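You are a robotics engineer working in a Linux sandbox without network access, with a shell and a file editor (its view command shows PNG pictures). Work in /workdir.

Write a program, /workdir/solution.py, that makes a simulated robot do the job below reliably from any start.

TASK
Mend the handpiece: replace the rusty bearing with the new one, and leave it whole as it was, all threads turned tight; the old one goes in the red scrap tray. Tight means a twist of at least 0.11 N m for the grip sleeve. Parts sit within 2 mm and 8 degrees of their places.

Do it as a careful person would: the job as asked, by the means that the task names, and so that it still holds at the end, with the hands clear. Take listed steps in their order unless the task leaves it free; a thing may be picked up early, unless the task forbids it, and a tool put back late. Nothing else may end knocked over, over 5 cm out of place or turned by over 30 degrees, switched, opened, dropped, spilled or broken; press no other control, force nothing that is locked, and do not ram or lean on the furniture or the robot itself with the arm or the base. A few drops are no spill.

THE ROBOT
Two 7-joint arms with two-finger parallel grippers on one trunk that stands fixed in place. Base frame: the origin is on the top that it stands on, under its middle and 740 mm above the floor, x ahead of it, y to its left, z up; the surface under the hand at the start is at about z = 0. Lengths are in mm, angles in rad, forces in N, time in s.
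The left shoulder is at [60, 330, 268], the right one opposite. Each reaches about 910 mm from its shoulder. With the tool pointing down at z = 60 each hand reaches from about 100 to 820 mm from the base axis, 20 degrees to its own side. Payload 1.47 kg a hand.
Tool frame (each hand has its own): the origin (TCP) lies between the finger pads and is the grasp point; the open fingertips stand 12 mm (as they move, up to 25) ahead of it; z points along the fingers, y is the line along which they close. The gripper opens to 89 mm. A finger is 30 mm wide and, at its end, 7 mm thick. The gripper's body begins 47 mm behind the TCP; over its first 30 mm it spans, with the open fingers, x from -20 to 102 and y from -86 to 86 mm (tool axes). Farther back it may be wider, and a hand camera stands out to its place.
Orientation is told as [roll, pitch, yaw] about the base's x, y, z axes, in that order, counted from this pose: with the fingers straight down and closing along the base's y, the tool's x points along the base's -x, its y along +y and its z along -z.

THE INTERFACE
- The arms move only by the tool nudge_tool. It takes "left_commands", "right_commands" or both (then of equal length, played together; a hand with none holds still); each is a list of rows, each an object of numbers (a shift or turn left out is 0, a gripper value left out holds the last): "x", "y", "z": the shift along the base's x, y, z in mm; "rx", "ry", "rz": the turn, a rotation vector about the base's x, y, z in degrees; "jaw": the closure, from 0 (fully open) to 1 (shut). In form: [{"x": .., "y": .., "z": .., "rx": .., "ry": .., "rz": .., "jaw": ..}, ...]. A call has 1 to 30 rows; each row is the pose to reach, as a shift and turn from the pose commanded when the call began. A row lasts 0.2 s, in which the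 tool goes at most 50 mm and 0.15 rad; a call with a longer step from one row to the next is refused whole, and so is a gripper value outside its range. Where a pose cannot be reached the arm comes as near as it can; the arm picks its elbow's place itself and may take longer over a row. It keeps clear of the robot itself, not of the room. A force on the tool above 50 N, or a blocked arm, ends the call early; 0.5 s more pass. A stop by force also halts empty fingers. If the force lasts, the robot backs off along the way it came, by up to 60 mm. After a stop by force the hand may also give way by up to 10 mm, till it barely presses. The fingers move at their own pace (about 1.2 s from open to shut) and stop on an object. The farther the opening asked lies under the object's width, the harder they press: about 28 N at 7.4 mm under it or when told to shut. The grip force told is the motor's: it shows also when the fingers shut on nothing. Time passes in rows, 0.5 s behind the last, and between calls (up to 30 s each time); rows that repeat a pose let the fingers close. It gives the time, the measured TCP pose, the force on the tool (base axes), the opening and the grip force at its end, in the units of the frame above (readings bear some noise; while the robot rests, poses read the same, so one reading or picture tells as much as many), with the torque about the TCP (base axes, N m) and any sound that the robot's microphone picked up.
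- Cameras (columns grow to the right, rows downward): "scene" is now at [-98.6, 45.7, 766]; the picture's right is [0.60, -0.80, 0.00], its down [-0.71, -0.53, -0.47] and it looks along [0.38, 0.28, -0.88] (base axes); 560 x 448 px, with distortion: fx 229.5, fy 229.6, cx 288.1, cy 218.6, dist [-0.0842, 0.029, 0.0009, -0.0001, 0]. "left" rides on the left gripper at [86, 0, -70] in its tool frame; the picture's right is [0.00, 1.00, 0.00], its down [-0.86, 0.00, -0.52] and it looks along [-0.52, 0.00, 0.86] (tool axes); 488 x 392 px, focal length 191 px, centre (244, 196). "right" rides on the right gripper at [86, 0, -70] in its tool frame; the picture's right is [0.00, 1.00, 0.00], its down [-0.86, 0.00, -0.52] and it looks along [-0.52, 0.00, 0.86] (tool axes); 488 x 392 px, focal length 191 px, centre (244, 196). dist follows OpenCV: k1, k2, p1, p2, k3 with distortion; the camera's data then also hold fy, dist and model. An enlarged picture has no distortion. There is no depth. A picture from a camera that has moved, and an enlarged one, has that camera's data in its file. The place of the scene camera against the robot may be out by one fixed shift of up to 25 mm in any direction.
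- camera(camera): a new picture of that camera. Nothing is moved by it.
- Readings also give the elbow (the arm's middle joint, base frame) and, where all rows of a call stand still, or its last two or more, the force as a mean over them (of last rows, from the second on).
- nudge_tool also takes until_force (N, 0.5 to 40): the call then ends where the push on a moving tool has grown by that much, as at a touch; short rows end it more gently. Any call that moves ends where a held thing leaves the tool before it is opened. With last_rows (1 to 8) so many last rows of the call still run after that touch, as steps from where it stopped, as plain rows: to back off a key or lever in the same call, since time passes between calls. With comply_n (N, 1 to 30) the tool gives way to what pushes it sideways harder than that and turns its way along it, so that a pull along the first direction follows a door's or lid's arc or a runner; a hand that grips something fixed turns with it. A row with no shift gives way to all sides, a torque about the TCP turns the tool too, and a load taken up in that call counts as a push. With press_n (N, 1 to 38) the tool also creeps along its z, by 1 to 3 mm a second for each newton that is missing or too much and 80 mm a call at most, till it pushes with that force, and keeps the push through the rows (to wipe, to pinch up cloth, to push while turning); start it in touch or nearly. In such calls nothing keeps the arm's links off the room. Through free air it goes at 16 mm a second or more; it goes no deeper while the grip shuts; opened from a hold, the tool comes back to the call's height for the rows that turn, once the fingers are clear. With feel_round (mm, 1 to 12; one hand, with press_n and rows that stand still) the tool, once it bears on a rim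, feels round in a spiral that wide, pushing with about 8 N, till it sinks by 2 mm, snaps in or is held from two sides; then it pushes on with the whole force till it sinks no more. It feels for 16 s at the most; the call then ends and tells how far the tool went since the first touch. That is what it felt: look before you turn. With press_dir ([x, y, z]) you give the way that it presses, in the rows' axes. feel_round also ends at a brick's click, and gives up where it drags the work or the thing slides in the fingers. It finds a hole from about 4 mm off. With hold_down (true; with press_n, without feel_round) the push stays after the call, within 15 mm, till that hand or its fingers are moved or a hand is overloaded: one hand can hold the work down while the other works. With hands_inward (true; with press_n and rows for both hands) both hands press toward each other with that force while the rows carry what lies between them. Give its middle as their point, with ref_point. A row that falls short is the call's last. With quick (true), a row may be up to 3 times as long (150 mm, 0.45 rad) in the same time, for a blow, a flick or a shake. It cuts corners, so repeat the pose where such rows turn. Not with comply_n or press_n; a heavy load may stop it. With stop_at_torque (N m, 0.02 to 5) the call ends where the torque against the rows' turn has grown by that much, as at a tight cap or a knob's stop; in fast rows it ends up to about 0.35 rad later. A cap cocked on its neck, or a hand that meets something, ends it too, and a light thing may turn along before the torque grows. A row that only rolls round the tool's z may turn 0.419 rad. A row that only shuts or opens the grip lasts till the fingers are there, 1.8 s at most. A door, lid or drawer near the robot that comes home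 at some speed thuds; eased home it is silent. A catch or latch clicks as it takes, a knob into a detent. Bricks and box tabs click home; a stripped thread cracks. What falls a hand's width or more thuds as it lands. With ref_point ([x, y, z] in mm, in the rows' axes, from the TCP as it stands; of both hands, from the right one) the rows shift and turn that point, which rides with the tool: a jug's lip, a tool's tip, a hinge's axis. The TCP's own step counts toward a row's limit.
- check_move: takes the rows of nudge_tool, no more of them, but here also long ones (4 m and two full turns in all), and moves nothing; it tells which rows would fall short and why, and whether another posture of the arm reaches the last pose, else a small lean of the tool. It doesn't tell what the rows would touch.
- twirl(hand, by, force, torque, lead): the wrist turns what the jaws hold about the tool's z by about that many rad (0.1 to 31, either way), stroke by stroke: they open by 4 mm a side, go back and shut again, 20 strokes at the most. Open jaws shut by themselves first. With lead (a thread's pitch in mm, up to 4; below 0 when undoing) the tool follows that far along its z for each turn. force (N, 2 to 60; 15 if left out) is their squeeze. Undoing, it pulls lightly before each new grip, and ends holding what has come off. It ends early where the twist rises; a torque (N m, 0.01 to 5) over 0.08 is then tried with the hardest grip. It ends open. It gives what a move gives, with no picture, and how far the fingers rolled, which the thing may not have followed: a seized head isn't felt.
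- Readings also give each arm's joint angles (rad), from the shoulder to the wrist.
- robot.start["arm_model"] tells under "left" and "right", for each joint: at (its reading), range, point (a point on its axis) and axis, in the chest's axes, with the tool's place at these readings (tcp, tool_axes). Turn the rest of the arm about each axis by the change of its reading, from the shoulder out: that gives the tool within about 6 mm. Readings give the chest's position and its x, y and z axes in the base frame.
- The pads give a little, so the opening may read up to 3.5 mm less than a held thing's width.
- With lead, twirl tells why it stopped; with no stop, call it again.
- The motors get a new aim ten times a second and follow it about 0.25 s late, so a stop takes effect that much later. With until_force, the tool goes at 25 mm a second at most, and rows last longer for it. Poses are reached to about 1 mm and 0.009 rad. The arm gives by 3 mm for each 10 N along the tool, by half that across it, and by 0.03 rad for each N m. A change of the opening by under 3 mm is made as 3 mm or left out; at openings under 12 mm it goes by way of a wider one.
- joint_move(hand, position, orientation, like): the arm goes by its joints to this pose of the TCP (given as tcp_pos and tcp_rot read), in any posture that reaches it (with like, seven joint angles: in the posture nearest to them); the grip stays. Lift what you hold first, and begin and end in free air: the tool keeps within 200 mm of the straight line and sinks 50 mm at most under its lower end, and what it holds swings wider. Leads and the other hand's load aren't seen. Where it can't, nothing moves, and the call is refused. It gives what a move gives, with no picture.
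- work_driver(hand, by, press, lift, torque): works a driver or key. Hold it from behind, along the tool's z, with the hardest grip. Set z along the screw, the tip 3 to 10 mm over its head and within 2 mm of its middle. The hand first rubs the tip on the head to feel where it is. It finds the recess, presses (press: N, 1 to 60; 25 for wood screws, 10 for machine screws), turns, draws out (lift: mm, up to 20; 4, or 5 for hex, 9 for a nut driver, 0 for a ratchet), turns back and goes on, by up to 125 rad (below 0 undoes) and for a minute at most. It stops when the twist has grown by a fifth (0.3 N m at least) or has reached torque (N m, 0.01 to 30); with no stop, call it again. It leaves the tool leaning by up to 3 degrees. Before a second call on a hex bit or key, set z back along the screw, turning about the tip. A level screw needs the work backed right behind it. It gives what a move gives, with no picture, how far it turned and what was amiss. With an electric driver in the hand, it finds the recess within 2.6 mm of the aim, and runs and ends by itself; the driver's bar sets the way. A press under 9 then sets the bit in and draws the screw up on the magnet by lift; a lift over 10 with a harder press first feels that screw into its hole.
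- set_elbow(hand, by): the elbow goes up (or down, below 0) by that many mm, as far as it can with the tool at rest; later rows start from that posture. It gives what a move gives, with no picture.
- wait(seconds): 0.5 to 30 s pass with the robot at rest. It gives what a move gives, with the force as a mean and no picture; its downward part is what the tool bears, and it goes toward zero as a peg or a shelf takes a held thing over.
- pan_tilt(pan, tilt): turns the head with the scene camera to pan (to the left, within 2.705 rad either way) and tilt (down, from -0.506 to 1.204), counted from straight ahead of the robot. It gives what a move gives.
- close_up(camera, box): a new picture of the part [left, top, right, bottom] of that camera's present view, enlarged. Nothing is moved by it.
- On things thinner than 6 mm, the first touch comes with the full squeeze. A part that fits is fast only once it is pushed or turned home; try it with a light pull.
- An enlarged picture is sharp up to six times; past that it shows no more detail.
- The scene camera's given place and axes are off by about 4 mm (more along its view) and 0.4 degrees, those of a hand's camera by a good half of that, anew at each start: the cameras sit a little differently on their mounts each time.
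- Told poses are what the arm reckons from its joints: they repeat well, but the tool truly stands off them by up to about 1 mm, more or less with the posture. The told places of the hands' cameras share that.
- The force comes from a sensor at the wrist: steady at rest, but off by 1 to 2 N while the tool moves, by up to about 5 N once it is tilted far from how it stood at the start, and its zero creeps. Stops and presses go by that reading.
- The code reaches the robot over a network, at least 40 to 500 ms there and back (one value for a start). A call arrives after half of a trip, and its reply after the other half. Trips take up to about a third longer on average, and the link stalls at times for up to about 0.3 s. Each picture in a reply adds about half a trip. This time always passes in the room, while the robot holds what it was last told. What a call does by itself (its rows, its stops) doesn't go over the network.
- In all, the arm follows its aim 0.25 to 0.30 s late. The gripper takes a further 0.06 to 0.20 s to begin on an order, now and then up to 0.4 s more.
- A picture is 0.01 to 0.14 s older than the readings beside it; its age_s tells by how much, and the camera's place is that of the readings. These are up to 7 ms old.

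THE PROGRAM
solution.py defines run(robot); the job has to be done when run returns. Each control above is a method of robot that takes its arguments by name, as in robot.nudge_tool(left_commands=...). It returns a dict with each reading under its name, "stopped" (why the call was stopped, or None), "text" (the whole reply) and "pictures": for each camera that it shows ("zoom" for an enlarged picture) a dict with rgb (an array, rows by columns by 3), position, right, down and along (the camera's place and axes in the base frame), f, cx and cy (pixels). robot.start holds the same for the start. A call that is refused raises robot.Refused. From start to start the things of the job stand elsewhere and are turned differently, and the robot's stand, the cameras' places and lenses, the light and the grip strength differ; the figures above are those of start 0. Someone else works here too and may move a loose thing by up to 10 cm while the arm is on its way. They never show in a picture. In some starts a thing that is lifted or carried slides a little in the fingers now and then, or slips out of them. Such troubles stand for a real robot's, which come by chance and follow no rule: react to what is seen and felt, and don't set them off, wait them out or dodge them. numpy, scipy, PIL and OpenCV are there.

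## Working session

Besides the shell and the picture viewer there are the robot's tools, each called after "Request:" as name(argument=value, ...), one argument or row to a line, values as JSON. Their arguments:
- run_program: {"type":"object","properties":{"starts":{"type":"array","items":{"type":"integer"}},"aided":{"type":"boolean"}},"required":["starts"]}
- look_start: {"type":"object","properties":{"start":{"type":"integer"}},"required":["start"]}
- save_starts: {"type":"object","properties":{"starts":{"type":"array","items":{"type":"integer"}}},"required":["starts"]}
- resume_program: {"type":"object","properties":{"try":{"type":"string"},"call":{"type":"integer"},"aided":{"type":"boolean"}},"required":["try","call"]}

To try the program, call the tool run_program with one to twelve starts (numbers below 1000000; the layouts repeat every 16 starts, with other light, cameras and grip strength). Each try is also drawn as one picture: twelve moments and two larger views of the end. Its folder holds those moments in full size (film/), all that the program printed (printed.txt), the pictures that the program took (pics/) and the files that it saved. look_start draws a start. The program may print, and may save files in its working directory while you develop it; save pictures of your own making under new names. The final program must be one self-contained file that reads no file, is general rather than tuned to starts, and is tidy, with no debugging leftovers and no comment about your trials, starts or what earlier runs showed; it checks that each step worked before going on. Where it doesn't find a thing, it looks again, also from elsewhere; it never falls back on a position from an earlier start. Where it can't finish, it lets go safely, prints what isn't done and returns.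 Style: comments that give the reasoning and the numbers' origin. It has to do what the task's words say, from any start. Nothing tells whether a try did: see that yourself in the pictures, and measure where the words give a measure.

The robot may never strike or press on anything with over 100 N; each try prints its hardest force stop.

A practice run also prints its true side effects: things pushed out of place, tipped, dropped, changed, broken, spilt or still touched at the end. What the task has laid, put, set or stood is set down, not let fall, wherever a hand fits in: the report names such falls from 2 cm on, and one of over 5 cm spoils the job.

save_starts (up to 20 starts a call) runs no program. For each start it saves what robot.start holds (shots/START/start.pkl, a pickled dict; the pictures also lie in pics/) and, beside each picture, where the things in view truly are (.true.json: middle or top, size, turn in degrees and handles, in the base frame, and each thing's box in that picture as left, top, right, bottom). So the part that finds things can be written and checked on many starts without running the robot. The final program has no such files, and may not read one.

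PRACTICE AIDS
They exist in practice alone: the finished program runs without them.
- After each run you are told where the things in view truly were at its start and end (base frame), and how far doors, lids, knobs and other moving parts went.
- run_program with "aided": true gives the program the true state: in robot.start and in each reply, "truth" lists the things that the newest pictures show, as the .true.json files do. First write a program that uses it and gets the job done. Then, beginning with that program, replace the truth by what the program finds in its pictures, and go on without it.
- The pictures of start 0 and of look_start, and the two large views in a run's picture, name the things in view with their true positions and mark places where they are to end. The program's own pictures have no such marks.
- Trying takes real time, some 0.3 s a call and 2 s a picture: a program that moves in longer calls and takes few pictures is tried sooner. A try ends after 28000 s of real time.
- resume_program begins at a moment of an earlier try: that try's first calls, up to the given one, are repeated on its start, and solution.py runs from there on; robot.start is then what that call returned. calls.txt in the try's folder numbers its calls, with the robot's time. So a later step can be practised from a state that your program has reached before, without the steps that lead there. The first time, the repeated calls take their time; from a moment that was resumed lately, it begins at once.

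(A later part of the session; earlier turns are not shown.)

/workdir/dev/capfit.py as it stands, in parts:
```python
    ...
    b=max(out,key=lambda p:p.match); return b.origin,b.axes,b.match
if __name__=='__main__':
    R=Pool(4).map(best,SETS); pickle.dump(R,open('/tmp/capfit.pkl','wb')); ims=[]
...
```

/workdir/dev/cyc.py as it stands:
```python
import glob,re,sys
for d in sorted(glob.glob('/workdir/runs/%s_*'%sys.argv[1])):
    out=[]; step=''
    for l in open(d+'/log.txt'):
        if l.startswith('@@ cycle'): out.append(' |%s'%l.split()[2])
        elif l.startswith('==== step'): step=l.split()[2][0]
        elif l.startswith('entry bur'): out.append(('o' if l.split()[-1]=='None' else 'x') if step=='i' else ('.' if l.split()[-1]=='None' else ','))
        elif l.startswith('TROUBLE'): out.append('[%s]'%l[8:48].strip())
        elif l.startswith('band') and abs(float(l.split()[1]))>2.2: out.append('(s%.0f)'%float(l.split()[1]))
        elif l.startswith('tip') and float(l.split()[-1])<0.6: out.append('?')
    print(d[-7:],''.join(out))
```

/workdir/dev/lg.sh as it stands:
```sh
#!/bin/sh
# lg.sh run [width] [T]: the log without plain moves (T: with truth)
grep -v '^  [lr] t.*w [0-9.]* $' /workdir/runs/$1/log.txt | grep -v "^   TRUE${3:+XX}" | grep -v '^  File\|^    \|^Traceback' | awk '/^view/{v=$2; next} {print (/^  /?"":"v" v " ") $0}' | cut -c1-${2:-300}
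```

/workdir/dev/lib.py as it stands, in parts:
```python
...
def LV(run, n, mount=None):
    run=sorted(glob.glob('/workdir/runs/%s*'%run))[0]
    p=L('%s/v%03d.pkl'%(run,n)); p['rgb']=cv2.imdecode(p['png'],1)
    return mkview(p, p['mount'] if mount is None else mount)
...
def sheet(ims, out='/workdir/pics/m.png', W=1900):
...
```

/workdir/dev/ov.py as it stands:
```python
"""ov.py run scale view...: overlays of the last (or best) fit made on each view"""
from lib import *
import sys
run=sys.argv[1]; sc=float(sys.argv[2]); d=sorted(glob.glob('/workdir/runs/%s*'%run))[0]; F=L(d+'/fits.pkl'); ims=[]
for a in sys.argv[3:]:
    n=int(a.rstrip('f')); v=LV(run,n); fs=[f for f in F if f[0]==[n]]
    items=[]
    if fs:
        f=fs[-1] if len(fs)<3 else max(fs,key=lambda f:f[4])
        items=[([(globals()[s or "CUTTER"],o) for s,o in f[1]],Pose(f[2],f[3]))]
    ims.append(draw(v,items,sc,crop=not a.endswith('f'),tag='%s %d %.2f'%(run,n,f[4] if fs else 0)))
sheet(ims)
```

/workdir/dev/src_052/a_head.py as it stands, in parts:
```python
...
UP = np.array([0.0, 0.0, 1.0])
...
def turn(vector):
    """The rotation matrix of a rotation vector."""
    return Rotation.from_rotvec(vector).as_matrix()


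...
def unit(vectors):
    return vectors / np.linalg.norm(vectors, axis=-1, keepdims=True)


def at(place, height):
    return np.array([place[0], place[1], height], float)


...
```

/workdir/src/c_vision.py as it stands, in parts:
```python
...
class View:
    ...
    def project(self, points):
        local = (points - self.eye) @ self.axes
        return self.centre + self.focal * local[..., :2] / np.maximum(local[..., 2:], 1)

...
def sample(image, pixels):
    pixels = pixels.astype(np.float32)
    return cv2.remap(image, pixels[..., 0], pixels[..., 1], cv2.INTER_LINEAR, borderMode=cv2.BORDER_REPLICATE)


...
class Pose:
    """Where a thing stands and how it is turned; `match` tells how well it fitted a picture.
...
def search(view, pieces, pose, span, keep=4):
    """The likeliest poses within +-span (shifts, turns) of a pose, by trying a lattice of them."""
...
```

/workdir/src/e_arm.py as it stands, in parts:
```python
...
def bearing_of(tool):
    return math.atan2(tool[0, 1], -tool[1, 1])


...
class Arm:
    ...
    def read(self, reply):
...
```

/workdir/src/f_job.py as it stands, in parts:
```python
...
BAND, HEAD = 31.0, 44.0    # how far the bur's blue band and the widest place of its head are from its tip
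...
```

Request:
run_program(
  starts=[32,57,64,65,68,72,73,76,79,81,84,89],
  aided=true,
)

```text
start 32: the program ran to its end; ended at 900 s after 589 calls; force stops 0; side effects: none; picture: runs/055_start32/film.png
truly, at the start (base frame, mm): new bearing middle [158.0, 237.0, 21.0], turned -82.0 degrees; trimming bur middle [265.0, 172.0, 169.0], turned -90.0 degrees; grip sleeve middle [265.0, 172.0, 118.0], turned -90.0 degrees; dust cap middle [265.0, 172.0, 156.0], turned -90.0 degrees; scrap top [225.0, 88.0, 4.0], turned -18.0 degrees
truly, at the end (base frame, mm): new bearing middle [158.0, 237.0, 21.0], turned -81.0 degrees; trimming bur middle [265.0, 172.0, 169.0], turned -106.0 degrees; grip sleeve middle [265.0, 172.0, 118.0], turned -90.0 degrees; dust cap middle [265.0, 172.0, 156.0], turned -90.0 degrees; scrap top [225.0, 88.0, 4.0], turned -18.0 degrees; red scrap tray middle [225.0, 88.0, 10.0], turned -18.0 degrees; parts board middle [177.0, 218.0, 13.0], turned -81.0 degrees; handpiece leaflet middle [584.0, 172.0, 133.0], turned -90.0 degrees
cycles done

start 57: the program ran to its end; ended at 1371 s after 897 calls; force stops 0; side effects: none; picture: runs/055_start57/film.png
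truly, at the start (base frame, mm): trimming bur middle [165.0, 172.0, 169.0], turned -90.0 degrees; grip sleeve middle [165.0, 172.0, 118.0], turned -90.0 degrees; dust cap middle [165.0, 172.0, 156.0], turned -90.0 degrees; scrap top [223.0, 96.0, 4.0], turned -143.0 degrees; handpiece leaflet middle [507.0, 167.0, 133.0], turned -90.0 degrees
truly, at the end (base frame, mm): trimming bur middle [165.0, 172.0, 169.0], turned -124.0 degrees; grip sleeve middle [165.0, 172.0, 118.0], turned -90.0 degrees; dust cap middle [165.0, 172.0, 156.0], turned -86.0 degrees; scrap top [223.0, 96.0, 4.0], turned -143.0 degrees; parts board middle [73.0, 180.0, 13.0], turned -85.0 degrees; red scrap tray middle [223.0, 96.0, 10.0], turned -143.0 degrees; guide pin middle [314.0, -554.0, 61.0], turned -90.0 degrees; plaster mould middle [155.0, -651.0, 14.0], turned -90.0 degrees; gold flask bottom middle [155.0, -773.0, 17.0], turned -90.0 degrees; yellow lower cast middle [149.0, -57.0, 17.0], turned -90.0 degrees
cycles done

start 64: the program ran to its end; ended at 936 s after 687 calls; force stops 0; side effects: none; picture: runs/055_start64/film.png
truly, at the start (base frame, mm): new bearing middle [158.0, 237.0, 21.0], turned -82.0 degrees; trimming bur middle [265.0, 172.0, 169.0], turned -90.0 degrees; grip sleeve middle [265.0, 172.0, 118.0], turned -90.0 degrees; dust cap middle [265.0, 172.0, 156.0], turned -90.0 degrees; scrap top [225.0, 88.0, 4.0], turned -18.0 degrees; red scrap tray middle [225.0, 88.0, 10.0], turned -18.0 degrees; yellow lower cast middle [249.0, -57.0, 17.0], turned -90.0 degrees; handpiece leaflet middle [584.0, 172.0, 133.0], turned -90.0 degrees; upper articulator frame middle [403.0, -100.0, 10.0], turned -90.0 degrees; black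 mounting plate middle [250.0, -152.0, 7.0], turned -90.0 degrees; parts board middle [177.0, 218.0, 13.0], turned -82.0 degrees
truly, at the end (base frame, mm): new bearing middle [160.0, 235.0, 21.0], turned -83.0 degrees; trimming bur middle [265.0, 172.0, 169.0], turned -105.0 degrees; grip sleeve middle [265.0, 172.0, 118.0], turned -90.0 degrees; dust cap middle [265.0, 172.0, 156.0], turned -88.0 degrees; scrap top [225.0, 88.0, 4.0], turned -18.0 degrees; red scrap tray middle [225.0, 88.0, 10.0], turned -18.0 degrees; parts board middle [178.0, 216.0, 13.0], turned -83.0 degrees; handpiece leaflet middle [584.0, 172.0, 133.0], turned -90.0 degrees; yellow lower cast middle [249.0, -57.0, 17.0], turned -90.0 degrees
cycles done

start 65: the program ran to its end; ended at 984 s after 743 calls; force stops 0; side effects: none; picture: runs/055_start65/film.png
truly, at the start (base frame, mm): new bearing middle [214.0, 293.0, 21.0], turned -110.0 degrees; trimming bur middle [265.0, 172.0, 169.0], turned -90.0 degrees; grip sleeve middle [265.0, 172.0, 118.0], turned -90.0 degrees; dust cap middle [265.0, 172.0, 156.0], turned -90.0 degrees; scrap top [187.0, 152.0, 4.0], turned -180.0 degrees; parts board middle [221.0, 266.0, 13.0], turned -110.0 degrees; handpiece leaflet middle [586.0, 171.0, 133.0], turned -90.0 degrees; red scrap tray middle [187.0, 152.0, 10.0], turned -180.0 degrees
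truly, at the end (base frame, mm): new bearing middle [213.0, 294.0, 21.0], turned -109.0 degrees; trimming bur middle [265.0, 172.0, 169.0], turned -106.0 degrees; grip sleeve middle [265.0, 172.0, 118.0], turned -90.0 degrees; dust cap middle [265.0, 172.0, 156.0], turned -90.0 degrees; scrap top [187.0, 152.0, 4.0], turned -180.0 degrees; red scrap tray middle [187.0, 152.0, 10.0], turned -180.0 degrees; parts board middle [221.0, 269.0, 13.0], turned -109.0 degrees; handpiece leaflet middle [586.0, 171.0, 133.0], turned -90.0 degrees
cycles done

start 68: the program ran to its end; ended at 1026 s after 711 calls; force stops 0; side effects: none; picture: runs/055_start68/film.png
truly, at the start (base frame, mm): new bearing middle [302.0, 488.0, 21.0], turned -104.0 degrees; trimming bur middle [215.0, 422.0, 169.0], turned -90.0 degrees; grip sleeve middle [215.0, 422.0, 118.0], turned -90.0 degrees; dust cap middle [215.0, 422.0, 156.0], turned -90.0 degrees; scrap top [106.0, 592.0, 4.0], turned 3.0 degrees; lower articulator frame middle [250.0, -20.0, 14.0], turned -90.0 degrees; red post middle [364.0, -136.0, 50.0], turned -90.0 degrees; cross bar middle [385.0, -20.0, 4.0], turned -90.0 degrees; upper articulator frame middle [353.0, 150.0, 10.0], turned -90.0 degrees; articulator leaflet middle [579.0, -20.0, 133.0], turned -90.0 degrees; red scrap tray middle [106.0, 592.0, 10.0], turned 3.0 degrees; black mounting plate middle [200.0, 98.0, 7.0], turned -90.0 degrees; pin table middle [316.0, -136.0, 15.0], turned -90.0 degrees; yellow lower cast middle [199.0, 193.0, 17.0], turned -90.0 degrees
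truly, at the end (base frame, mm): trimming bur middle [215.0, 422.0, 169.0], turned -82.0 degrees; grip sleeve middle [215.0, 422.0, 118.0], turned -90.0 degrees; dust cap middle [215.0, 422.0, 156.0], turned -90.0 degrees; scrap top [106.0, 592.0, 4.0], turned 3.0 degrees; parts board middle [311.0, 466.0, 13.0], turned -103.0 degrees; red scrap tray middle [106.0, 592.0, 10.0], turned 3.0 degrees; handpiece leaflet middle [534.0, 422.0, 133.0], turned -90.0 degrees; flask clamp middle [245.0, -685.0, 103.0], turned -90.0 degrees
cycles done

start 72: the program ran to its end; ended at 932 s after 676 calls; force stops 0; side effects: none; picture: runs/055_start72/film.png
truly, at the start (base frame, mm): new bearing middle [211.0, 295.0, 21.0], turned -84.0 degrees; trimming bur middle [265.0, 172.0, 169.0], turned -90.0 degrees; grip sleeve middle [265.0, 172.0, 118.0], turned -90.0 degrees; dust cap middle [265.0, 172.0, 156.0], turned -90.0 degrees; scrap top [302.0, 82.0, 4.0], turned -132.0 degrees; parts board middle [229.0, 275.0, 13.0], turned -84.0 degrees; red scrap tray middle [302.0, 82.0, 10.0], turned -132.0 degrees; yellow lower cast middle [249.0, -57.0, 17.0], turned -90.0 degrees
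truly, at the end (base frame, mm): new bearing middle [210.0, 293.0, 21.0], turned -85.0 degrees; trimming bur middle [265.0, 172.0, 169.0], turned -60.0 degrees; grip sleeve middle [265.0, 172.0, 118.0], turned -90.0 degrees; dust cap middle [265.0, 172.0, 156.0], turned -92.0 degrees; scrap top [302.0, 82.0, 4.0], turned -132.0 degrees; red scrap tray middle [302.0, 82.0, 10.0], turned -132.0 degrees; parts board middle [228.0, 273.0, 13.0], turned -85.0 degrees; handpiece leaflet middle [584.0, 172.0, 133.0], turned -90.0 degrees
cycles done

start 73: the program ran to its end; ended at 481 s after 352 calls; force stops 0; side effects: hp bur is still touched; picture: runs/055_start73/film.png
truly, at the start (base frame, mm): trimming bur middle [165.0, 172.0, 169.0], turned -90.0 degrees; grip sleeve middle [165.0, 172.0, 118.0], turned -90.0 degrees; dust cap middle [165.0, 172.0, 156.0], turned -90.0 degrees; scrap top [223.0, 96.0, 4.0], turned -143.0 degrees; handpiece leaflet middle [507.0, 167.0, 133.0], turned -90.0 degrees; upper articulator frame middle [303.0, -100.0, 10.0], turned -90.0 degrees
truly, at the end (base frame, mm): new bearing middle [53.0, 200.0, 21.0], turned -84.0 degrees; trimming bur middle [91.0, 183.0, 219.0], turned -57.0 degrees; grip sleeve middle [165.0, 172.0, 118.0], turned -90.0 degrees; dust cap middle [165.0, 172.0, 156.0], turned -88.0 degrees; scrap top [223.0, 96.0, 4.0], turned -143.0 degrees; parts board middle [71.0, 180.0, 13.0], turned -84.0 degrees; red scrap tray middle [223.0, 96.0, 10.0], turned -143.0 degrees; yellow lower cast middle [149.0, -57.0, 17.0], turned -90.0 degrees; black mounting plate middle [150.0, -152.0, 7.0], turned -90.0 degrees; upper articulator frame middle [303.0, -100.0, 10.0],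 turned -90.0 degrees; handpiece leaflet middle [507.0, 167.0, 133.0], turned -90.0 degrees; guide pin middle [314.0, -554.0, 61.0], turned -90.0 degrees; plaster mould middle [155.0, -651.0, 14.0], turned -90.0 degrees; gold flask bottom middle [155.0, -773.0, 17.0], turned -90.0 degrees
EXC Trouble('there is no room for the hand at [ 92. 178.  89.]')

start 76: the program ran to its end; ended at 1282 s after 857 calls; force stops 0; side effects: none; picture: runs/055_start76/film.png
truly, at the start (base frame, mm): new bearing middle [356.0, 242.0, 21.0], turned -85.0 degrees; trimming bur middle [265.0, 172.0, 169.0], turned -90.0 degrees; grip sleeve middle [265.0, 172.0, 118.0], turned -90.0 degrees; dust cap middle [265.0, 172.0, 156.0], turned -90.0 degrees; scrap top [265.0, 59.0, 4.0], turned -90.0 degrees; handpiece leaflet middle [584.0, 172.0, 133.0], turned -90.0 degrees; upper articulator frame middle [403.0, -100.0, 10.0], turned -90.0 degrees; red scrap tray middle [265.0, 59.0, 10.0], turned -90.0 degrees; yellow lower cast middle [249.0, -57.0, 17.0], turned -90.0 degrees; parts board middle [374.0, 221.0, 13.0], turned -85.0 degrees; black mounting plate middle [250.0, -152.0, 7.0], turned -90.0 degrees
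truly, at the end (base frame, mm): new bearing middle [357.0, 243.0, 21.0], turned -85.0 degrees; trimming bur middle [265.0, 172.0, 169.0], turned -106.0 degrees; grip sleeve middle [265.0, 172.0, 118.0], turned -90.0 degrees; dust cap middle [265.0, 172.0, 156.0], turned -87.0 degrees; scrap top [265.0, 59.0, 4.0], turned -90.0 degrees; red scrap tray middle [265.0, 59.0, 10.0], turned -90.0 degrees; parts board middle [375.0, 222.0, 13.0], turned -85.0 degrees; handpiece leaflet middle [584.0, 172.0, 133.0], turned -90.0 degrees
cycles done

start 79: the program ran to its end; ended at 730 s after 475 calls; force stops 0; side effects: none; picture: runs/055_start79/film.png
truly, at the start (base frame, mm): new bearing middle [191.0, 319.0, 21.0], turned -93.0 degrees; trimming bur middle [265.0, 172.0, 169.0], turned -90.0 degrees; grip sleeve middle [265.0, 172.0, 118.0], turned -90.0 degrees; dust cap middle [265.0, 172.0, 156.0], turned -90.0 degrees; scrap top [351.0, 194.0, 4.0], turned -9.0 degrees
truly, at the end (base frame, mm): new bearing middle [190.0, 319.0, 21.0], turned -92.0 degrees; trimming bur middle [265.0, 172.0, 169.0], turned -103.0 degrees; grip sleeve middle [265.0, 172.0, 118.0], turned -90.0 degrees; dust cap middle [265.0, 172.0, 156.0], turned -90.0 degrees; scrap top [351.0, 194.0, 4.0], turned -9.0 degrees; red scrap tray middle [351.0, 194.0, 10.0], turned -9.0 degrees; parts board middle [205.0, 297.0, 13.0], turned -92.0 degrees; handpiece leaflet middle [584.0, 172.0, 133.0], turned -90.0 degrees; yellow lower cast middle [249.0, -57.0, 17.0], turned -90.0 degrees
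cycles done

start 81: the program ran to its end; ended at 1235 s after 943 calls; force stops 0; side effects: hp bur is still touched; picture: runs/055_start81/film.png
truly, at the start (base frame, mm): new bearing middle [214.0, 292.0, 21.0], turned -110.0 degrees; grip sleeve middle [265.0, 172.0, 118.0], turned -90.0 degrees; dust cap middle [265.0, 172.0, 156.0], turned -90.0 degrees; scrap top [187.0, 152.0, 4.0], turned -180.0 degrees
truly, at the end (base frame, mm): new bearing middle [208.0, 293.0, 21.0], turned -104.0 degrees; trimming bur middle [241.0, 268.0, 68.0], turned -109.0 degrees; grip sleeve middle [265.0, 172.0, 118.0], turned -90.0 degrees; scrap top [187.0, 152.0, 4.0], turned -180.0 degrees; parts board middle [218.0, 268.0, 13.0], turned -103.0 degrees; red scrap tray middle [187.0, 152.0, 10.0], turned -180.0 degrees; yellow lower cast middle [249.0, -57.0, 17.0], turned -90.0 degrees; handpiece leaflet middle [586.0, 170.0, 133.0], turned -90.0 degrees; upper articulator frame middle [403.0, -100.0, 10.0], turned -90.0 degrees; black mounting plate middle [250.0, -152.0, 7.0], turned -90.0 degrees
EXC Trouble('the bur does not find its way in')

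start 84: the program ran to its end; ended at 1943 s after 1039 calls; force stops 0; side effects: none; picture: runs/055_start84/film.png
truly, at the start (base frame, mm): trimming bur middle [215.0, 422.0, 169.0], turned -90.0 degrees; grip sleeve middle [215.0, 422.0, 118.0], turned -90.0 degrees; dust cap middle [215.0, 422.0, 156.0], turned -90.0 degrees; scrap top [106.0, 592.0, 4.0], turned 3.0 degrees
truly, at the end (base frame, mm): new bearing middle [304.0, 488.0, 21.0], turned -104.0 degrees; trimming bur middle [323.0, 463.0, 27.0], turned 55.0 degrees; grip sleeve middle [215.0, 422.0, 118.0], turned -90.0 degrees; dust cap middle [215.0, 422.0, 156.0], turned -85.0 degrees; scrap top [106.0, 592.0, 4.0], turned 3.0 degrees; upper articulator frame middle [353.0, 150.0, 10.0], turned -90.0 degrees; yellow lower cast middle [199.0, 193.0, 17.0], turned -90.0 degrees; black mounting plate middle [200.0, 98.0, 7.0], turned -90.0 degrees; lower articulator frame middle [250.0, -20.0, 14.0], turned -90.0 degrees; cross bar middle [385.0, -20.0, 4.0], turned -90.0 degrees; articulator leaflet middle [579.0, -20.0, 133.0], turned -90.0 degrees; pin table middle [316.0, -136.0, 15.0], turned -90.0 degrees; handpiece leaflet middle [534.0, 422.0, 133.0], turned -90.0 degrees; parts board middle [314.0, 462.0, 13.0], turned -104.0 degrees; orange mounting plate middle [205.0, -145.0, 15.0], turned -90.0 degrees; flask clamp middle [245.0, -685.0, 103.0], turned -90.0 degrees
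EXC Trouble('the bur was not found')

start 89: the program ran to its end; ended at 920 s after 650 calls; force stops 0; side effects: none; picture: runs/055_start89/film.png
truly, at the start (base frame, mm): grip sleeve middle [165.0, 172.0, 118.0], turned -90.0 degrees; scrap top [223.0, 96.0, 4.0], turned -143.0 degrees; handpiece leaflet middle [507.0, 167.0, 133.0], turned -90.0 degrees; upper articulator frame middle [303.0, -100.0, 10.0], turned -90.0 degrees; red scrap tray middle [223.0, 96.0, 10.0], turned -143.0 degrees; articulator leaflet middle [529.0, -270.0, 133.0], turned -90.0 degrees
truly, at the end (base frame, mm): trimming bur middle [165.0, 172.0, 169.0], turned 13.0 degrees; grip sleeve middle [165.0, 172.0, 118.0], turned -90.0 degrees; dust cap middle [165.0, 172.0, 156.0], turned -89.0 degrees; scrap top [223.0, 96.0, 4.0], turned -143.0 degrees; red scrap tray middle [223.0, 96.0, 10.0], turned -143.0 degrees; parts board middle [68.0, 181.0, 13.0], turned -84.0 degrees; plaster mould middle [155.0, -651.0, 14.0], turned -90.0 degrees; guide pin middle [314.0, -554.0, 61.0], turned -90.0 degrees; gold flask bottom middle [155.0, -773.0, 17.0], turned -90.0 degrees; yellow lower cast middle [149.0, -57.0, 17.0], turned -90.0 degrees
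cycles done
```

```bash
cd /workdir; ./py dev/cyc.py 055
```

```text
start32  |0.?o |1,,,,.xx?x?o |2.o |3,,,,,,,.?x |4.o |5,,,,,,.x
start57  |0.o |1(s-5)[the hand was stopped on its way to [ 92.](s5)(s-6)[the hand was stopped on its way to [ 93.](s6)(s-5)[the hand was stopped on its way to [ 92.](s5)(s-5)[the hand was stopped on its way to [ 93.](s5)(s-3),(s-2)[the hand was stopped on its way to [ 92.](s4),(s-4),,(s-3),(s14).[the bur is not seen where it was]??xxxxxxo |2.o |3,,,,,.x?x?xxxxx(s-3)xx?xxx(s-2)?x |4.o |5,,,.x
start64  |0.o |1,,,,,.?o |2.xx |3,,,,,.xx?xxxxxxx(s-3)x?x |4.?o |5,,,,,,.x
start65  |0.o |1,,,,,,,,,,,,,,,,.xxxxxx?x?x?x[the bur has gone beside the spindle](s-2)oo |2.o |3.xxx |4.o |5,,.x
start68  |0.o |1,,,,.xxxxxxxxxxx(s-3)o |2.o |3,,,,,,.xo |4,.o |5,,.x
start72  |0.o |1,,,,.xxxxxxxxxxxx(s-3)?xx |2.o |3,,,.x |4.o |5.x
start73  |0.o |1,,,,,,.xxxxxxxxx[the bur has gone beside the spindle][there is no room for the hand at [ 92. 1][there is no room for the hand at [ 92. 1][there is no room for the hand at [ 92. 1][there is no room for the hand at [ 92. 1][there is no room for the hand at [ 92. 1]
start76  |0.o |1,,,,,,,,,,,,,.xxxxxxxxxxxxxx |2.o |3,,,,,,.x |4.o |5,,,,,,,,,,.xx
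start79  |0.?o |1.?x |2.?o |3.?x |4.?o |5,,,,.?x
start81  |0.o |1,,,,,.xxxxxxxxxxx(s-3)xxo[the bur has gone beside the spindle](s-3)xxxxxxxxxxxxxo[the bur did not go into its block]xxxxxxxxxxxxxo[the bur did not go into its block]xxxxxxxxxxxxxo[the bur did not go into its block]xxxxxxxxxxxxxxxxxx[the bur does not find its way in]xxxxxxxxxxxxxxxxxx[the bur does not find its way in]
start84  |0.xx |1(s19),,,,,,,,,,,,,,,.xxxxxxxxo[the bur has gone beside the spindle]xxxxxxxxo[the bur is not seen where it was][the bur was not found][the bur was not found][the bur was not found][the bur was not found]
start89  |0.o |1,,.o |2.x |3,(s-5)[the hand was stopped on its way to [ 92.](s5),(s-5)[the hand was stopped on its way to [ 92.](s5)(s-3),,,,,,,.xxx(s-2)xxxo |4(s14).o |5,,,.x
```

```bash
cd /workdir; cat > /tmp/cap.py <<'E'
import glob,re,numpy as np
S=[];B=[]
for d in sorted(glob.glob('/workdir/runs/055_*')):
    step='';e=np.zeros(3);L=open(d+'/log.txt').read().split('\n'); n=0; tipm=0
    L=[l for l in L if not l.startswith(('  ','view'))]
    for i,l in enumerate(L):
        if l.startswith('@@ cycle'): e=np.array(eval(l[l.index('['):])); bad=False
        if l.startswith('==== step'): step=l.split()[2][0]; n=0; bad=l.split()[-1]!='5'
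        if l.startswith('tip '): tipm=float(l.split()[-1])
        if l.startswith('entry') and not bad:
            a=np.array(eval(l[l.index('['):l.index(']')+1])); met=l.split()[-1]
            if step=='r': B.append((np.hypot(*(e*2.2+a)[:2]),met,d[-2:],n))
            else:
                ok= met=='None' or not L[i+2].startswith('band')
                S.append((np.hypot(*(e+a)[:2]),met,ok,d[-2:],n,tipm))
            n+=1
print('block')
for lo in np.arange(0,4,0.4):
    r=[b for b in B if lo<=b[0]<lo+0.4]; print('%.1f'%lo,len(r),sum(b[1]=='None' for b in r),' '.join(b[1] for b in r if b[1]!='None')[:150])
print('spindle')
for lo in np.arange(0,2.4,0.2):
    r=[b for b in S if lo<=b[0]<lo+0.2]; print('%.1f'%lo,len(r),sum(b[1]=='None' for b in r),sum(b[2] for b in r),' '.join('%s/%s/%d'%(b[1],b[3],b[4]) for b in r if not b[2])[:200])
E
./py /tmp/cap.py
```

```text
block
0.0 32 31 26.0
0.4 8 7 25.89
0.8 4 3 26.2
1.2 9 5 26.11 26.0 25.91 25.8
1.6 12 6 25.82 25.72 27.3 25.9 25.9 25.89
2.0 23 3 26.08 26.21 26.21 25.91 25.93 25.8 26.07 26.0 26.0 25.9 26.1 26.0 25.8 26.0 25.9 25.7 25.7 26.0 26.1 25.79
2.4 21 1 26.21 25.72 25.62 25.61 25.81 26.0 26.9 27.2 25.8 25.7 26.0 25.9 25.6 26.0 26.2 25.9 26.1 25.79 25.83 25.89
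2.8 14 2 26.0 25.98 25.91 26.11 25.91 26.01 26.01 25.8 25.9 25.91 25.81 25.99
3.2 21 0 26.09 25.71 25.8 25.89 26.1 26.3 26.1 26.1 26.01 25.72 26.1 25.9 26.1 25.9 25.9 25.9 25.89 25.89 25.88 25.88 25.9
3.6 11 0 26.01 25.81 27.2 26.01 25.81 25.79 25.9 25.8 26.0 25.9 25.79
spindle
0.0 33 27 30 159.35/57/5 160.88/64/0 163.2/84/0
0.2 2 0 0 159.96/64/4 159.0/81/5
0.4 2 1 1 158.85/65/7
0.6 7 2 2 159.36/68/4 159.55/72/5 160.4/72/12 159.59/76/5 158.83/84/6
0.8 16 1 7 160.9/65/0 160.89/65/1 159.63/68/3 157.71/68/10 160.05/72/4 159.76/73/5 159.54/73/6 159.59/76/6 159.1/84/5
1.0 16 3 8 160.92/57/0 160.68/57/1 159.67/57/4 159.15/57/6 160.2/64/3 160.2/65/2 162.8/68/0 158.91/81/6
1.2 13 0 4 161.2/32/0 160.8/32/1 160.72/64/0 160.8/64/1 159.83/64/5 160.8/81/0 161.0/81/1 160.2/81/4 159.9/81/12
1.4 23 0 4 160.59/32/2 160.71/65/0 160.7/65/1 159.19/65/6 160.8/68/0 160.6/68/1 160.9/72/0 160.61/72/1 158.18/72/11 161.09/73/0 160.8/73/1 161.0/76/0 160.51/76/1 160.9/76/0 160.8/84/0 160.6/84/1 159.71/89/0 159.
1.6 7 0 1 158.97/68/5 160.22/72/3 159.25/72/6 160.03/76/4 160.16/76/12 158.47/84/7
1.8 13 0 0 159.9/57/3 161.06/57/7 159.71/57/11 160.61/64/2 160.51/68/2 158.18/68/9 160.04/73/4 159.17/73/7 159.09/76/7 160.3/81/3 158.64/81/7 159.36/84/4 160.31/89/5
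2.0 4 0 0 160.33/57/2 159.59/64/6 160.13/65/3 160.06/81/11
2.2 10 0 0 159.43/64/7 161.32/64/9 159.57/65/5 158.67/68/6 158.51/68/7 160.32/72/2 159.06/72/7 158.23/72/10 160.7/81/2 160.87/89/3
```

```bash
cd /workdir; dev/lg.sh 055_start76 170 | awk '/@@ cycle 1/{f=1} /@@ cycle 2/{f=0} f' | grep -v 'held bur' | tail -75; dev/lg.sh 055_start57 170 T| awk '/@@ cycle 1/{f=1} /@@ cycle 2/{f=0} f' | head -60
```

```text
v46 band 0.46 0.86
v46 entry bur [-0.71, 3.94, 0.0] 26.0
v47 band 0.41 0.71
v47 entry bur [-2.89, 2.76, 0.0] None
v47 bur in block 10.2
v47 ==== step install bur 5
v47 stance [394.28, 222.82, 58.0] -0.46 0.0 -0.92 30.0 30.0
v48 board again [374.28, 222.82, 0.0] 0.87
v49 board fits [0.15, 0.18, 0.69, 0.18]
v50 standing bur [394.6, 223.87, 10.0] [-0.23, 0.21, 0.0] 0.52
v51 block [-0.53, 0.08, 0.0] 0.55
v51 stance [265.29, 171.98, 120.0] 0.0 -0.0 -0.0 30.0 30
v52 band 0.13 0.54
v53 axis [0.03, -0.3, -0.0] 0.75
v54 tip [-0.15, 0.12, -0.0] 1.0
v54 entry bur [0.0, -0.0, 0.0] 161.0
v54 ease 0.4 209.0:0.6(0) 209.0:2.6(1) 209.0:5.1(1) 208.6:6.5(0)
v55 band -0.4 0.66
v56 tip [-1.07, 0.09, -0.0] 0.94
v56 entry bur [0.0, -0.0, 0.0] 160.51
v56 ease 0.4 208.5:1.0(0) 208.7:3.0(0) 208.6:4.4(1) 208.5:6.4(2)
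v57 band -0.33 0.68
v58 tip [-0.3, -0.28, -0.0] 0.98
v58 entry bur [0.79, -0.61, 0.0] 160.61
v58 ease 0.4 208.6:0.1(0) 208.6:2.2(1) 208.4:5.0(1) 208.4:5.8(1)
v59 band -0.64 0.9
v60 tip [-0.61, 0.02, -0.0] 1.0
v60 entry bur [0.92, 0.38, 0.0] 160.13
v60 ease 0.4 208.1:0.7(0) 208.1:3.0(1) 207.9:4.4(1) 208.1:5.8(1)
v61 band -0.6 0.87
v62 tip [0.03, 0.26, -0.0] 1.0
v62 entry bur [0.13, 0.99, 0.0] 160.03
v62 ease 0.4 208.0:0.8(0) 207.9:3.1(1) 207.8:4.6(1) 207.7:6.4(1)
v63 band -0.6 0.91
v64 tip [0.84, 0.16, 0.0] 1.0
v64 entry bur [-0.8, 0.6, 0.0] 159.59
v64 ease 0.4 207.6:1.1(0) 207.6:2.6(1) 207.8:4.8(0) 207.6:6.6(1)
v65 band -1.16 0.59
v66 tip [-0.18, -0.82, -0.0] 1.0
v66 entry bur [-0.92, -0.39, 0.0] 159.59
v66 ease 0.4 207.6:0.6(0) 207.6:2.7(1) 207.2:4.8(0) 207.2:5.6(1)
v67 band -1.53 0.71
v68 tip [-0.29, 0.72, -0.0] 1.0
v68 entry bur [-0.12, -0.99, 0.0] 159.09
v68 ease 0.4 207.1:0.3(0) 207.1:2.6(1) 207.0:3.9(1) 206.7:5.7(1)
v69 band -1.97 0.78
v70 tip [-0.82, -0.22, -0.0] 1.0
v70 entry bur [1.59, -1.22, 0.0] 158.83
v70 ease 0.4 206.8:0.3(0) 206.7:2.5(0) 206.7:4.3(1) 206.6:5.8(1)
v71 band -2.2 0.71
v72 tip [0.51, 0.56, -0.0] 1.0
v72 entry bur [2.0, -0.05, 0.0] 160.6
v72 ease 0.4 206.4:0.8(0) 206.4:2.9(0) 206.6:4.4(2) 206.3:6.5(0)
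v73 band -0.5 0.61
v74 tip [-0.47, -0.42, 0.0] 1.0
v74 entry bur [1.65, 1.14, 0.0] 160.41
v74 ease 0.4 206.2:0.4(0) 206.2:2.6(0) 206.3:4.1(1) 206.0:6.7(2)
v75 band -0.66 0.7
v76 tip [-0.32, -0.03, 0.0] 0.98
v76 entry bur [0.66, 1.89, 0.0] 160.24
v76 ease 0.4 206.0:0.7(0) 206.1:2.9(1) 206.1:4.6(0) 206.0:6.1(1)
v77 band -0.82 0.78
v78 tip [-0.39, -0.23, 0.0] 0.88
v78 entry bur [-0.58, 1.91, 0.0] 160.16
v78 ease 0.4 205.9:0.6(0) 205.9:2.5(0) 205.9:4.5(1) 205.7:5.7(1)
v79 band -0.77 0.7
v80 tip [0.04, -0.11, 0.0] 0.91
v80 entry bur [-1.6, 1.21, 0.0] 159.95
v80 ease 0.4 205.7:0.9(0) 204.2:0.7(0) 203.3:0.0(0) 202.2:0.4(0)
v80 ease 0.3 199.1:0.5(1) 198.0:0.5(1) 198.0:3.1(2) 197.0:4.6(1) 196.1:6.2(4) 193.1:1.6(1)
v80 ease 0.3 193.2:0.5(0) 191.9:0.2(0) 191.7:3.6(3) 190.2:2.2(2) 188.8:0.6(0)
v80 ease 0.0 188.6:0.6(0) 187.7:0.9(0) 187.3:3.1(1) 187.3:5.4(2) 187.3:7.5(3)
v80 down bur 141.53
v81 height bur [0.13, 0.16, 143.02] 0.74
v82 axis [0.16, -0.18, -0.0] 0.64
v26 @@ cycle 1 [1.04, -0.55, 0.0]
v26 ==== step remove bur 5
v26 stance [89.86, 181.36, 58.0] -0.61 0.24 -1.23 -8.63 -1.73
v26 stance [164.96, 171.75, 120.0] 0.0 0.24 -0.0 30.0 30
v27 axis [0.14, -0.07, -0.0] 0.73
v27 stance [165.1, 171.88, 120.0] 0.0 0.24 -0.0 30.0 30
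v28 height bur [-0.03, -0.02, 143.0] 0.6
   TRUE trimming bur [165, 172, 170] tilt 0
   TRUE trimming bur [165, 172, 171] tilt 0
v28 ease 0.0 190.5:0.0(0) 191.4:-0.1(0) 192.4:-0.4(0)
   TRUE trimming bur [165, 172, 190] tilt 0
   TRUE trimming bur [165, 172, 203] tilt 0
v28 stance [89.86, 181.36, 58.0] -0.61 0.24 -1.23 -7.9 -1.58
   TRUE trimming bur [165, 173, 217] tilt 0
   TRUE trimming bur [92, 186, 216] tilt 1
   TRUE trimming bur [92, 186, 217] tilt 1
v29 board again [69.86, 179.36, 0.0] 0.89
v30 board fits [0.12, 0.16, 0.72, 0.16]
v31 band -0.34 0.28
v31 held bur [6.83, -0.0, 47.24] 1.0 was [6.83, -0.0, 47.24]
   TRUE trimming bur [90, 182, 216] tilt 1
   TRUE trimming bur [90, 182, 72] tilt 1
   TRUE trimming bur [90, 182, 67] tilt 1
   TRUE trimming bur [90, 182, 68] tilt 1
v32 block [0.13, -0.05, 0.0] 0.45
v33 band -4.89 0.12
v33 held bur [5.66, -0.0, 42.49] 1.0 was [6.83, -0.0, 47.24]
   TRUE trimming bur [92, 181, 52] tilt 0
v33 TROUBLE the hand was stopped on its way to [ 92. 180.  29.]
   TRUE trimming bur [93, 181, 217] tilt 0
v34 ==== step remove bur 4
v34 stance [90.03, 181.32, 58.0] -0.61 0.24 -1.23 -8.86 -1.77
   TRUE trimming bur [92, 186, 217] tilt 0
v35 board again [68.03, 179.32, 0.0] 0.89
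v36 board fits [0.13, 0.17, 0.72, 0.16]
v37 band 4.55 0.12
v37 held bur [6.75, -0.0, 46.91] 1.0 was [5.66, -0.0, 42.49]
   TRUE trimming bur [90, 182, 217] tilt 1
   TRUE trimming bur [90, 183, 72] tilt 1
   TRUE trimming bur [90, 183, 67] tilt 1
v38 block [0.25, -0.4, 0.0] 0.44
   TRUE trimming bur [90, 182, 67] tilt 1
v39 band -5.9 0.14
v39 held bur [5.34, -0.0, 41.18] 1.0 was [6.75, -0.0, 46.91]
   TRUE trimming bur [92, 181, 52] tilt 1
v39 TROUBLE the hand was stopped on its way to [ 93. 180.  29.]
   TRUE trimming bur [92, 180, 52] tilt 1
   TRUE trimming bur [92, 181, 217] tilt 1
v40 ==== step remove bur 3
v40 stance [90.3, 181.19, 58.0] -0.61 0.24 -1.23 -9.92 -1.98
   TRUE trimming bur [92, 185, 217] tilt 1
v41 board again [68.3, 179.19, 0.0] 0.9
v42 board fits [0.12, 0.16, 0.69, 0.15]
v43 band 5.52 0.45
v43 held bur [6.66, -0.0, 46.54] 1.0 was [5.34, -0.0, 41.18]
   TRUE trimming bur [90, 183, 217] tilt 1
   TRUE trimming bur [90, 183, 77] tilt 1
   TRUE trimming bur [90, 183, 67] tilt 1
v44 block [0.25, 0.22, 0.0] 0.42
   TRUE trimming bur [90, 182, 67] tilt 1
```

```bash
cd /workdir; ./py dev/ov.py 055_start57 1.0 31f 33f 37f 39f 43f 45f; grep -h '^band' runs/05[45]_*/log.txt | awk '{print int($3*20)/20}' | sort -n | uniq -c | tr '\n' ';'; echo; grep '^band' runs/05[45]_*/log.txt | awk '$3<0.25{print substr($1,6,11), $2, $3}' | tr '\n' ';'
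```

```text
      5 0.05;     19 0.1;     17 0.15;     20 0.2;     27 0.25;     46 0.3;     55 0.35;     58 0.4;     90 0.45;     96 0.5;    109 0.55;     88 0.6;    111 0.65;     92 0.7;     60 0.75;     38 0.8;     15 0.85;     10 0.9;      3 0.95;      3 1;      1 1.2;
054_start32 0.6 0.22;054_start32 0.26 0.13;054_start57 -4.12 0.15;054_start57 -0.25 0.21;054_start57 -5.78 0.1;054_start57 -2.1 0.14;054_start57 -2.89 0.19;054_start57 -1.98 0.15;054_start64 -0.17 0.17;054_start68 0.05 0.18;054_start68 0.15 0.23;054_start73 0.04 0.08;054_start73 0.33 0.11;054_start73 0.17 0.2;054_start73 -1.12 0.2;054_start73 0.63 0.21;054_start84 -0.35 0.16;054_start84 -0.69 0.24;054_start84 -1.35 0.14;054_start84 -1.59 0.09;054_start84 0.19 0.21;054_start84 -0.65 0.21;054_start89 -3.28 0.1;054_start89 -0.63 0.14;055_start32 0.61 0.11;055_start57 -4.89 0.12;055_start57 4.55 0.12;055_start57 -5.9 0.14;055_start57 -4.95 0.1;055_start57 -4.85 0.15;055_start57 -2.71 0.19;055_start57 -2.22 0.15;055_start57 4.5 0.24;055_start57 -3.54 0.18;055_start57 0.79 0.21;055_start57 -3.1 0.08;055_start57 13.64 0.09;055_start68 -0.98 0.14;055_start68 0.78 0.24;055_start68 0.95 0.19;055_start68 0.25 0.11;055_start73 -0.02 0.14;055_start79 0.18 0.24;055_start81 0.13 0.23;055_start81 0.16 0.13;055_start81 -0.11 0.17;055_start81 0.5 0.23;055_start84 0.87 0.14;055_start84 -0.64 0.13;055_start84 -1.15 0.17;055_start84 -1.98 0.24;055_start84 -2.11 0.15;055_start84 0.11 0.08;055_start84 -0.08 0.18;055_start84 0.03 0.19;055_start84 0.09 0.14;055_start89 1.47 0.15;055_start89 -0.06 0.24;055_start89 -0.54 0.2;055_start89 0.06 0.24;055_start89 -5.06 0.23;
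```

View /workdir/pics/m.png

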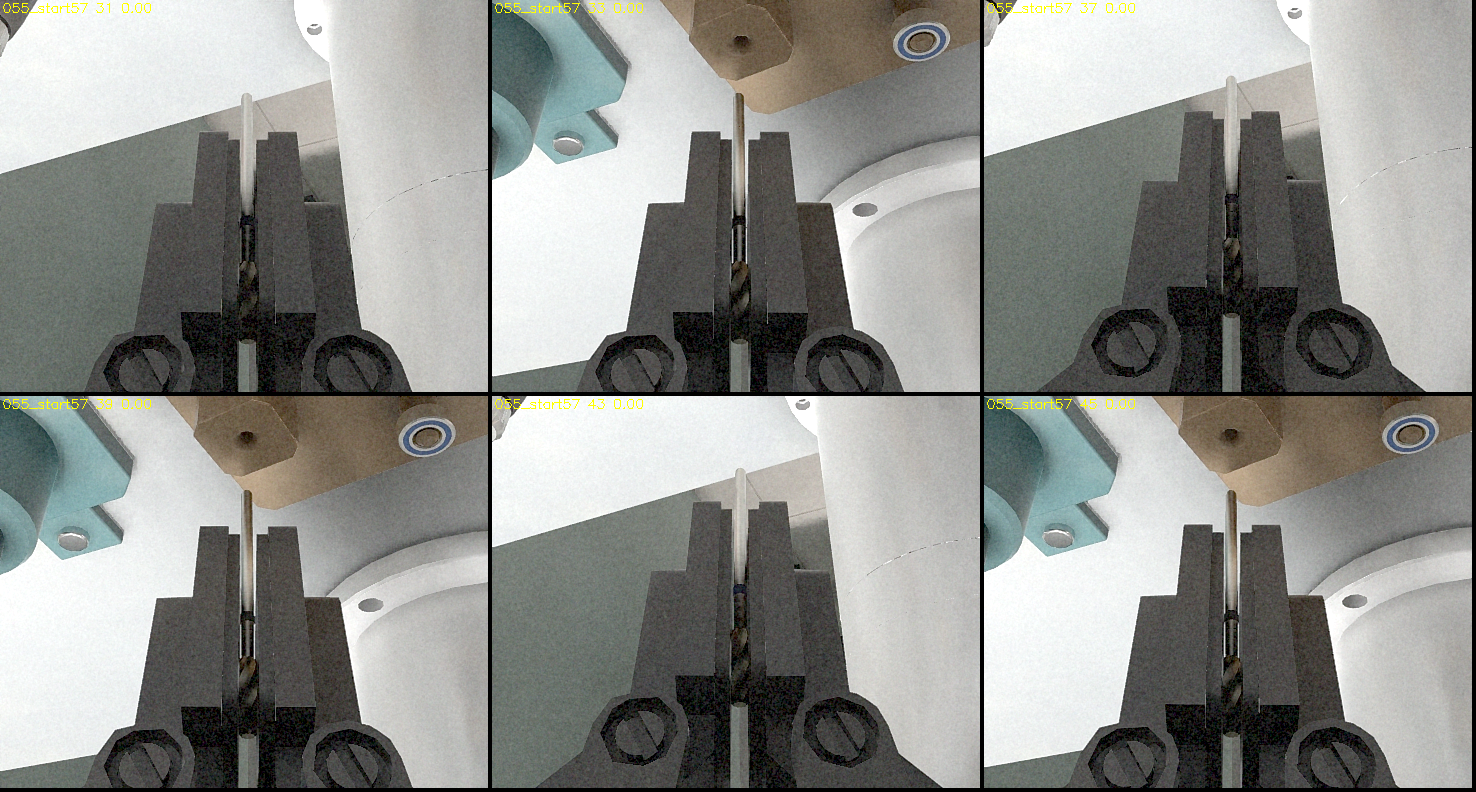

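```bash
cd /workdir; cat dev/t_band.py; cat dev/lib.py; grep -m3 -A3 -B6 '^band' runs/055_start57/log.txt | cut -c1-200
```

```text
from lib import *
rows=L('/tmp/held.pkl'); out=[]; ims=[]
for r in rows:
    v=LV(r['run'],r['v']); lean=lean_of(v.tool)
    was=np.array(r['was']); was[1]=0
    # the part's axes in the tool: upright now
    axes=v.tool.T@turn(bearing_of(v.tool)*UP)
    if r['run']=='053_start81' and r['v']>68: was=np.array([2.35,0,47.97])
    ih=Pose(was,axes)
    slides=np.arange(-6,22,0.25)
    line=v.tcp+ih(np.outer(31-slides,UP))@v.tool.T
    col=np.log(sample(v.tone,v.project(line)[None])[0]); blue=2*(col[:,2]-col[:,0])
    k=np.r_[-np.ones(8)/16,np.zeros(2),np.ones(7)/7,np.zeros(2),-np.ones(8)/16]
    b2=cv2.GaussianBlur(blue[:,None],(0,0),2)[:,0]; b2-=np.median(b2)
    i=b2.argmax(); rest=b2[np.abs(slides-slides[i])>2.5].max()
    foot=v.tcp+v.tool@ih(-slides[i]*UP)
    err=foot[2]-(r['true'][0][2]-26); old=(v.tcp+v.tool@np.array(r['found']))[2]-(r['true'][0][2]-26)
    out.append((r['run'],r['v'],slides[i],b2[i],rest,err,old,r['true'][1],lean))
    if abs(err)>1.3 or abs(old)>2 or b2[i]<0.25 or rest>0.5*b2[i]: print('%s v%d slide %.1f peak %.2f rest %.2f err %.1f old %.1f tilt %s lean %.2f'%out[-1])
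a=np.array([o[2:7] for o in out]); print('peak',np.percentile(a[:,1],[0,5,50]),'err',np.percentile(a[:,3],[0,5,25,50,75,95,100]).round(2),'old',np.percentile(a[:,4],[0,5,25,50,75,95,100]).round(2))
print('slide',np.percentile(a[:,0],[0,5,25,50,75,90,95,100]))
import glob, pickle, time
exec("".join(open(_f).read() for _f in sorted(glob.glob("/workdir/src/[a-y]_*.py"))))
def L(f): return pickle.load(open(f,'rb'))
from types import SimpleNamespace as NS
_N=np.array([[0,1,0],[-0.856,0,-0.517],[-0.517,0,0.856]]).T; _u,_,_vt=np.linalg.svd(_N); NOM=(np.array([86,0,-70.]),_u@_vt)
def mkview(p, mount):
    l=p.get('lens',NOM)
    return View(p, NS(tcp=p['pose'][0],tool=p['pose'][1],opening=p['w'],lens=l[0],lens_axes=l[1],mount=mount))
def oldview(f, mount=np.zeros(6)): return mkview(L(f), mount)
def LV(run, n, mount=None):
    run=sorted(glob.glob('/workdir/runs/%s*'%run))[0]
    p=L('%s/v%03d.pkl'%(run,n)); p['rgb']=cv2.imdecode(p['png'],1)
    return mkview(p, p['mount'] if mount is None else mount)
def draw(view, items, scale=2, crop=True, gain=True, tag=''):
    im=np.clip(255*(view.rgb/max(np.percentile(view.rgb,99),1))**0.6,0,255).astype(np.uint8)[...,::-1]
    im=cv2.resize(im,None,fx=scale,fy=scale,interpolation=cv2.INTER_CUBIC); allp=[]
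    for pieces,pose in items:
        e=pose.edges(pieces,view)
        if not len(e[0]): continue
        px,n=pose.outline(e,view); allp.append(px)
        for q in px: cv2.circle(im,tuple(((q+0.5)*scale*16-8).astype(int)),14,(0,255,0),-1,cv2.LINE_AA,4)
    if crop and allp:
        a=np.vstack(allp); lo=np.maximum((a.min(0)-15)*scale,0).astype(int); hi=((a.max(0)+15)*scale).astype(int)
        im=im[lo[1]:hi[1],lo[0]:hi[0]].copy()
    cv2.putText(im,tag,(2,12),0,0.45,(0,255,255))
    return im
def sheet(ims, out='/workdir/pics/m.png', W=1900):
    rows=[[]]
    for i in ims:
        if sum(j.shape[1]+4 for j in rows[-1])+i.shape[1]>W and rows[-1]: rows.append([])
        rows[-1].append(i)
    R=[]
    for r in rows:
        H=max(i.shape[0] for i in r); x=np.hstack([np.pad(i,((0,H-i.shape[0]+4),(0,4),(0,0))) for i in r]); R.append(x)
    W=max(r.shape[1] for r in R)
    cv2.imwrite(out,np.vstack([np.pad(r,((0,0),(0,W-r.shape[1]),(0,0))) for r in R]))
def one(shape,z=0): return [(shape,np.array([0,0,z],float))]
def LOG(*a): pass
  l t76 c44 [90.3, 182.9, 238.1] b-70 tilt [-85.0, 221.0] F [0.0, -0.5, -0.3] q137 [1.2, 0.1, 0.0] w 5.2 
view 13
board again [70.28, 179.18, 0.0] 0.89
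view 14
board fits [0.12, 0.13, 0.52, 0.09]
view 15
band 0.41 0.83
held bur [6.46, 0.0, 47.31] 1.0 was [6.46, 0.0, 47.31]
   TRUE trimming bur [90, 182, 217] tilt 0
  l t80 c48 [91.2, 177.7, 238.1] b-70 tilt [-85.0, 221.0] F [-0.1, -0.2, -0.5] q137 [1.2, 0.1, 0.0] w 5.2 
--
   TRUE trimming bur [90, 182, 67] tilt 0
  l t88 c50 [91.2, 177.3, 88.7] b-70 tilt [-85.0, 221.0] F [0.2, -0.2, -0.2] q137 [1.2, 0.1, 0.0] w 5.2 
view 16
block [0.39, -0.37, 0.0] 0.39
   TRUE trimming bur [90, 181, 67] tilt 0
view 17
band 0.3 0.56
held bur [6.46, 0.0, 47.31] 1.0 was [6.46, 0.0, 47.31]
   TRUE trimming bur [90, 181, 55] tilt 0
  l t91 c53 [91.4, 176.4, 76.9] b-70 tilt [-85.0, 221.0] F [0.1, -0.2, -0.3] q137 [1.2, 0.2, 0.0] w 5.2 
--
  l t132 c74 [88.2, 177.3, 232.7] b-114 tilt [95.0, 222.0] F [1.2, 0.3, -0.1] q137 [1.4, 0.1, -0.5] w 5.2 
   TRUE trimming bur [163, 175, 211] tilt 0
  l t134 c75 [165.6, 171.5, 232.1] b-57 tilt [-132.0, 199.0] F [0.5, -0.3, 0.0] q137 [1.0, -0.0, 0.0] w 5.2 
   TRUE trimming bur [162, 176, 211] tilt 0
  l t135 c76 [164.9, 172.4, 231.9] b-57 tilt [-133.0, 200.0] F [0.8, 0.0, 0.4] q137 [1.0, -0.0, 0.0] w 5.2 
view 22
band 0.04 0.74
held bur [6.67, 0.0, 47.18] 1.0 was [6.67, 0.0, 47.18]
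   TRUE trimming bur [164, 172, 202] tilt 0
  l t137 c78 [166.5, 168.3, 223.5] b-56 tilt [-136.0, 199.0] F [0.0, -0.3, -0.1] q137 [1.0, -0.0, 0.0] w 5.2 
```

```bash
cd /workdir; cat > dev/t_band2.py <<'E'
from lib import *
import re, os
if not os.path.exists('/tmp/band2.pkl'):
    rows=[]
    for d in sorted(glob.glob('/workdir/runs/0[45][0-9]_*')):
        if not os.path.exists(d+'/log.txt') or d[-11:-8]<'049' and d[-10:-7]<'049': continue
        run=os.path.basename(d)
        if run[:3] not in ('049','050','053','054','055'): continue
        was=None; true=None; v=0; hit=False
        for l in open(d+'/log.txt'):
            if l.startswith('view'): v=int(l.split()[1])
            m=re.search(r'trimming bur \[(.*?)\] tilt (\d+)',l)
            if m and l.startswith('   TRUE'): true=(eval(m.group(1)),int(m.group(2)))
            if l.startswith('==== step') and l.split()[-1]=='5': was=None; hit=False
            if l.startswith('entry bur') and l.split()[-1]!='None': hit=True
            if l.startswith('held bur') and 'was' in l:
                if was is None: was=eval(l.split('was')[1])
                if not hit and true[1]<6: rows.append((run,v,was,true))
    out=[]
    for run,v,was,true in rows:
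        V=LV(run+'/' if 0 else run,v)
        if V.opening>7: continue
        pose=Pose(V.tcp+V.tool@np.array(was),turn(bearing_of(V.tool)*UP))
        s=pose.origin[2]-(true[0][2]-26)
        front=unit(at(V.eye-pose.origin,0)); side=np.cross(front,UP)
        h=np.arange(-14,28,0.25)
        strips=np.array([sample(V.tone,V.project(pose(np.outer(BAND-h,UP))+1.175*front+k*side)[None])[0] for k in np.arange(-1.2,1.21,0.3)])
        out.append((run,v,s,strips))
    pickle.dump(out,open('/tmp/band2.pkl','wb'))
out=L('/tmp/band2.pkl'); print(len(out))
h=np.arange(-14,28,0.25)
if __name__=='__main__':
    # aligned profiles
    import random; random.seed(1)
    sel=[o for o in out if abs(o[2])>2.5][:25]+random.sample(out,65)
    ims=[]
    for run,v,s,st in sel:
        im=np.clip((st**2-4)/255,0,1)**0.5*255; im=cv2.resize(im.astype(np.uint8)[...,::-1],None,fx=4,fy=2.5,interpolation=cv2.INTER_NEAREST)
        x=int((s+14)*16); cv2.line(im,(x,0),(x,4),(0,255,0),2); cv2.putText(im,run[2:]+' %d'%v,(0,12),0,0.35,(0,255,255)); ims.append(im)
    sheet(ims,W=2100)
E
./py dev/t_band2.py
```

```text
483
```

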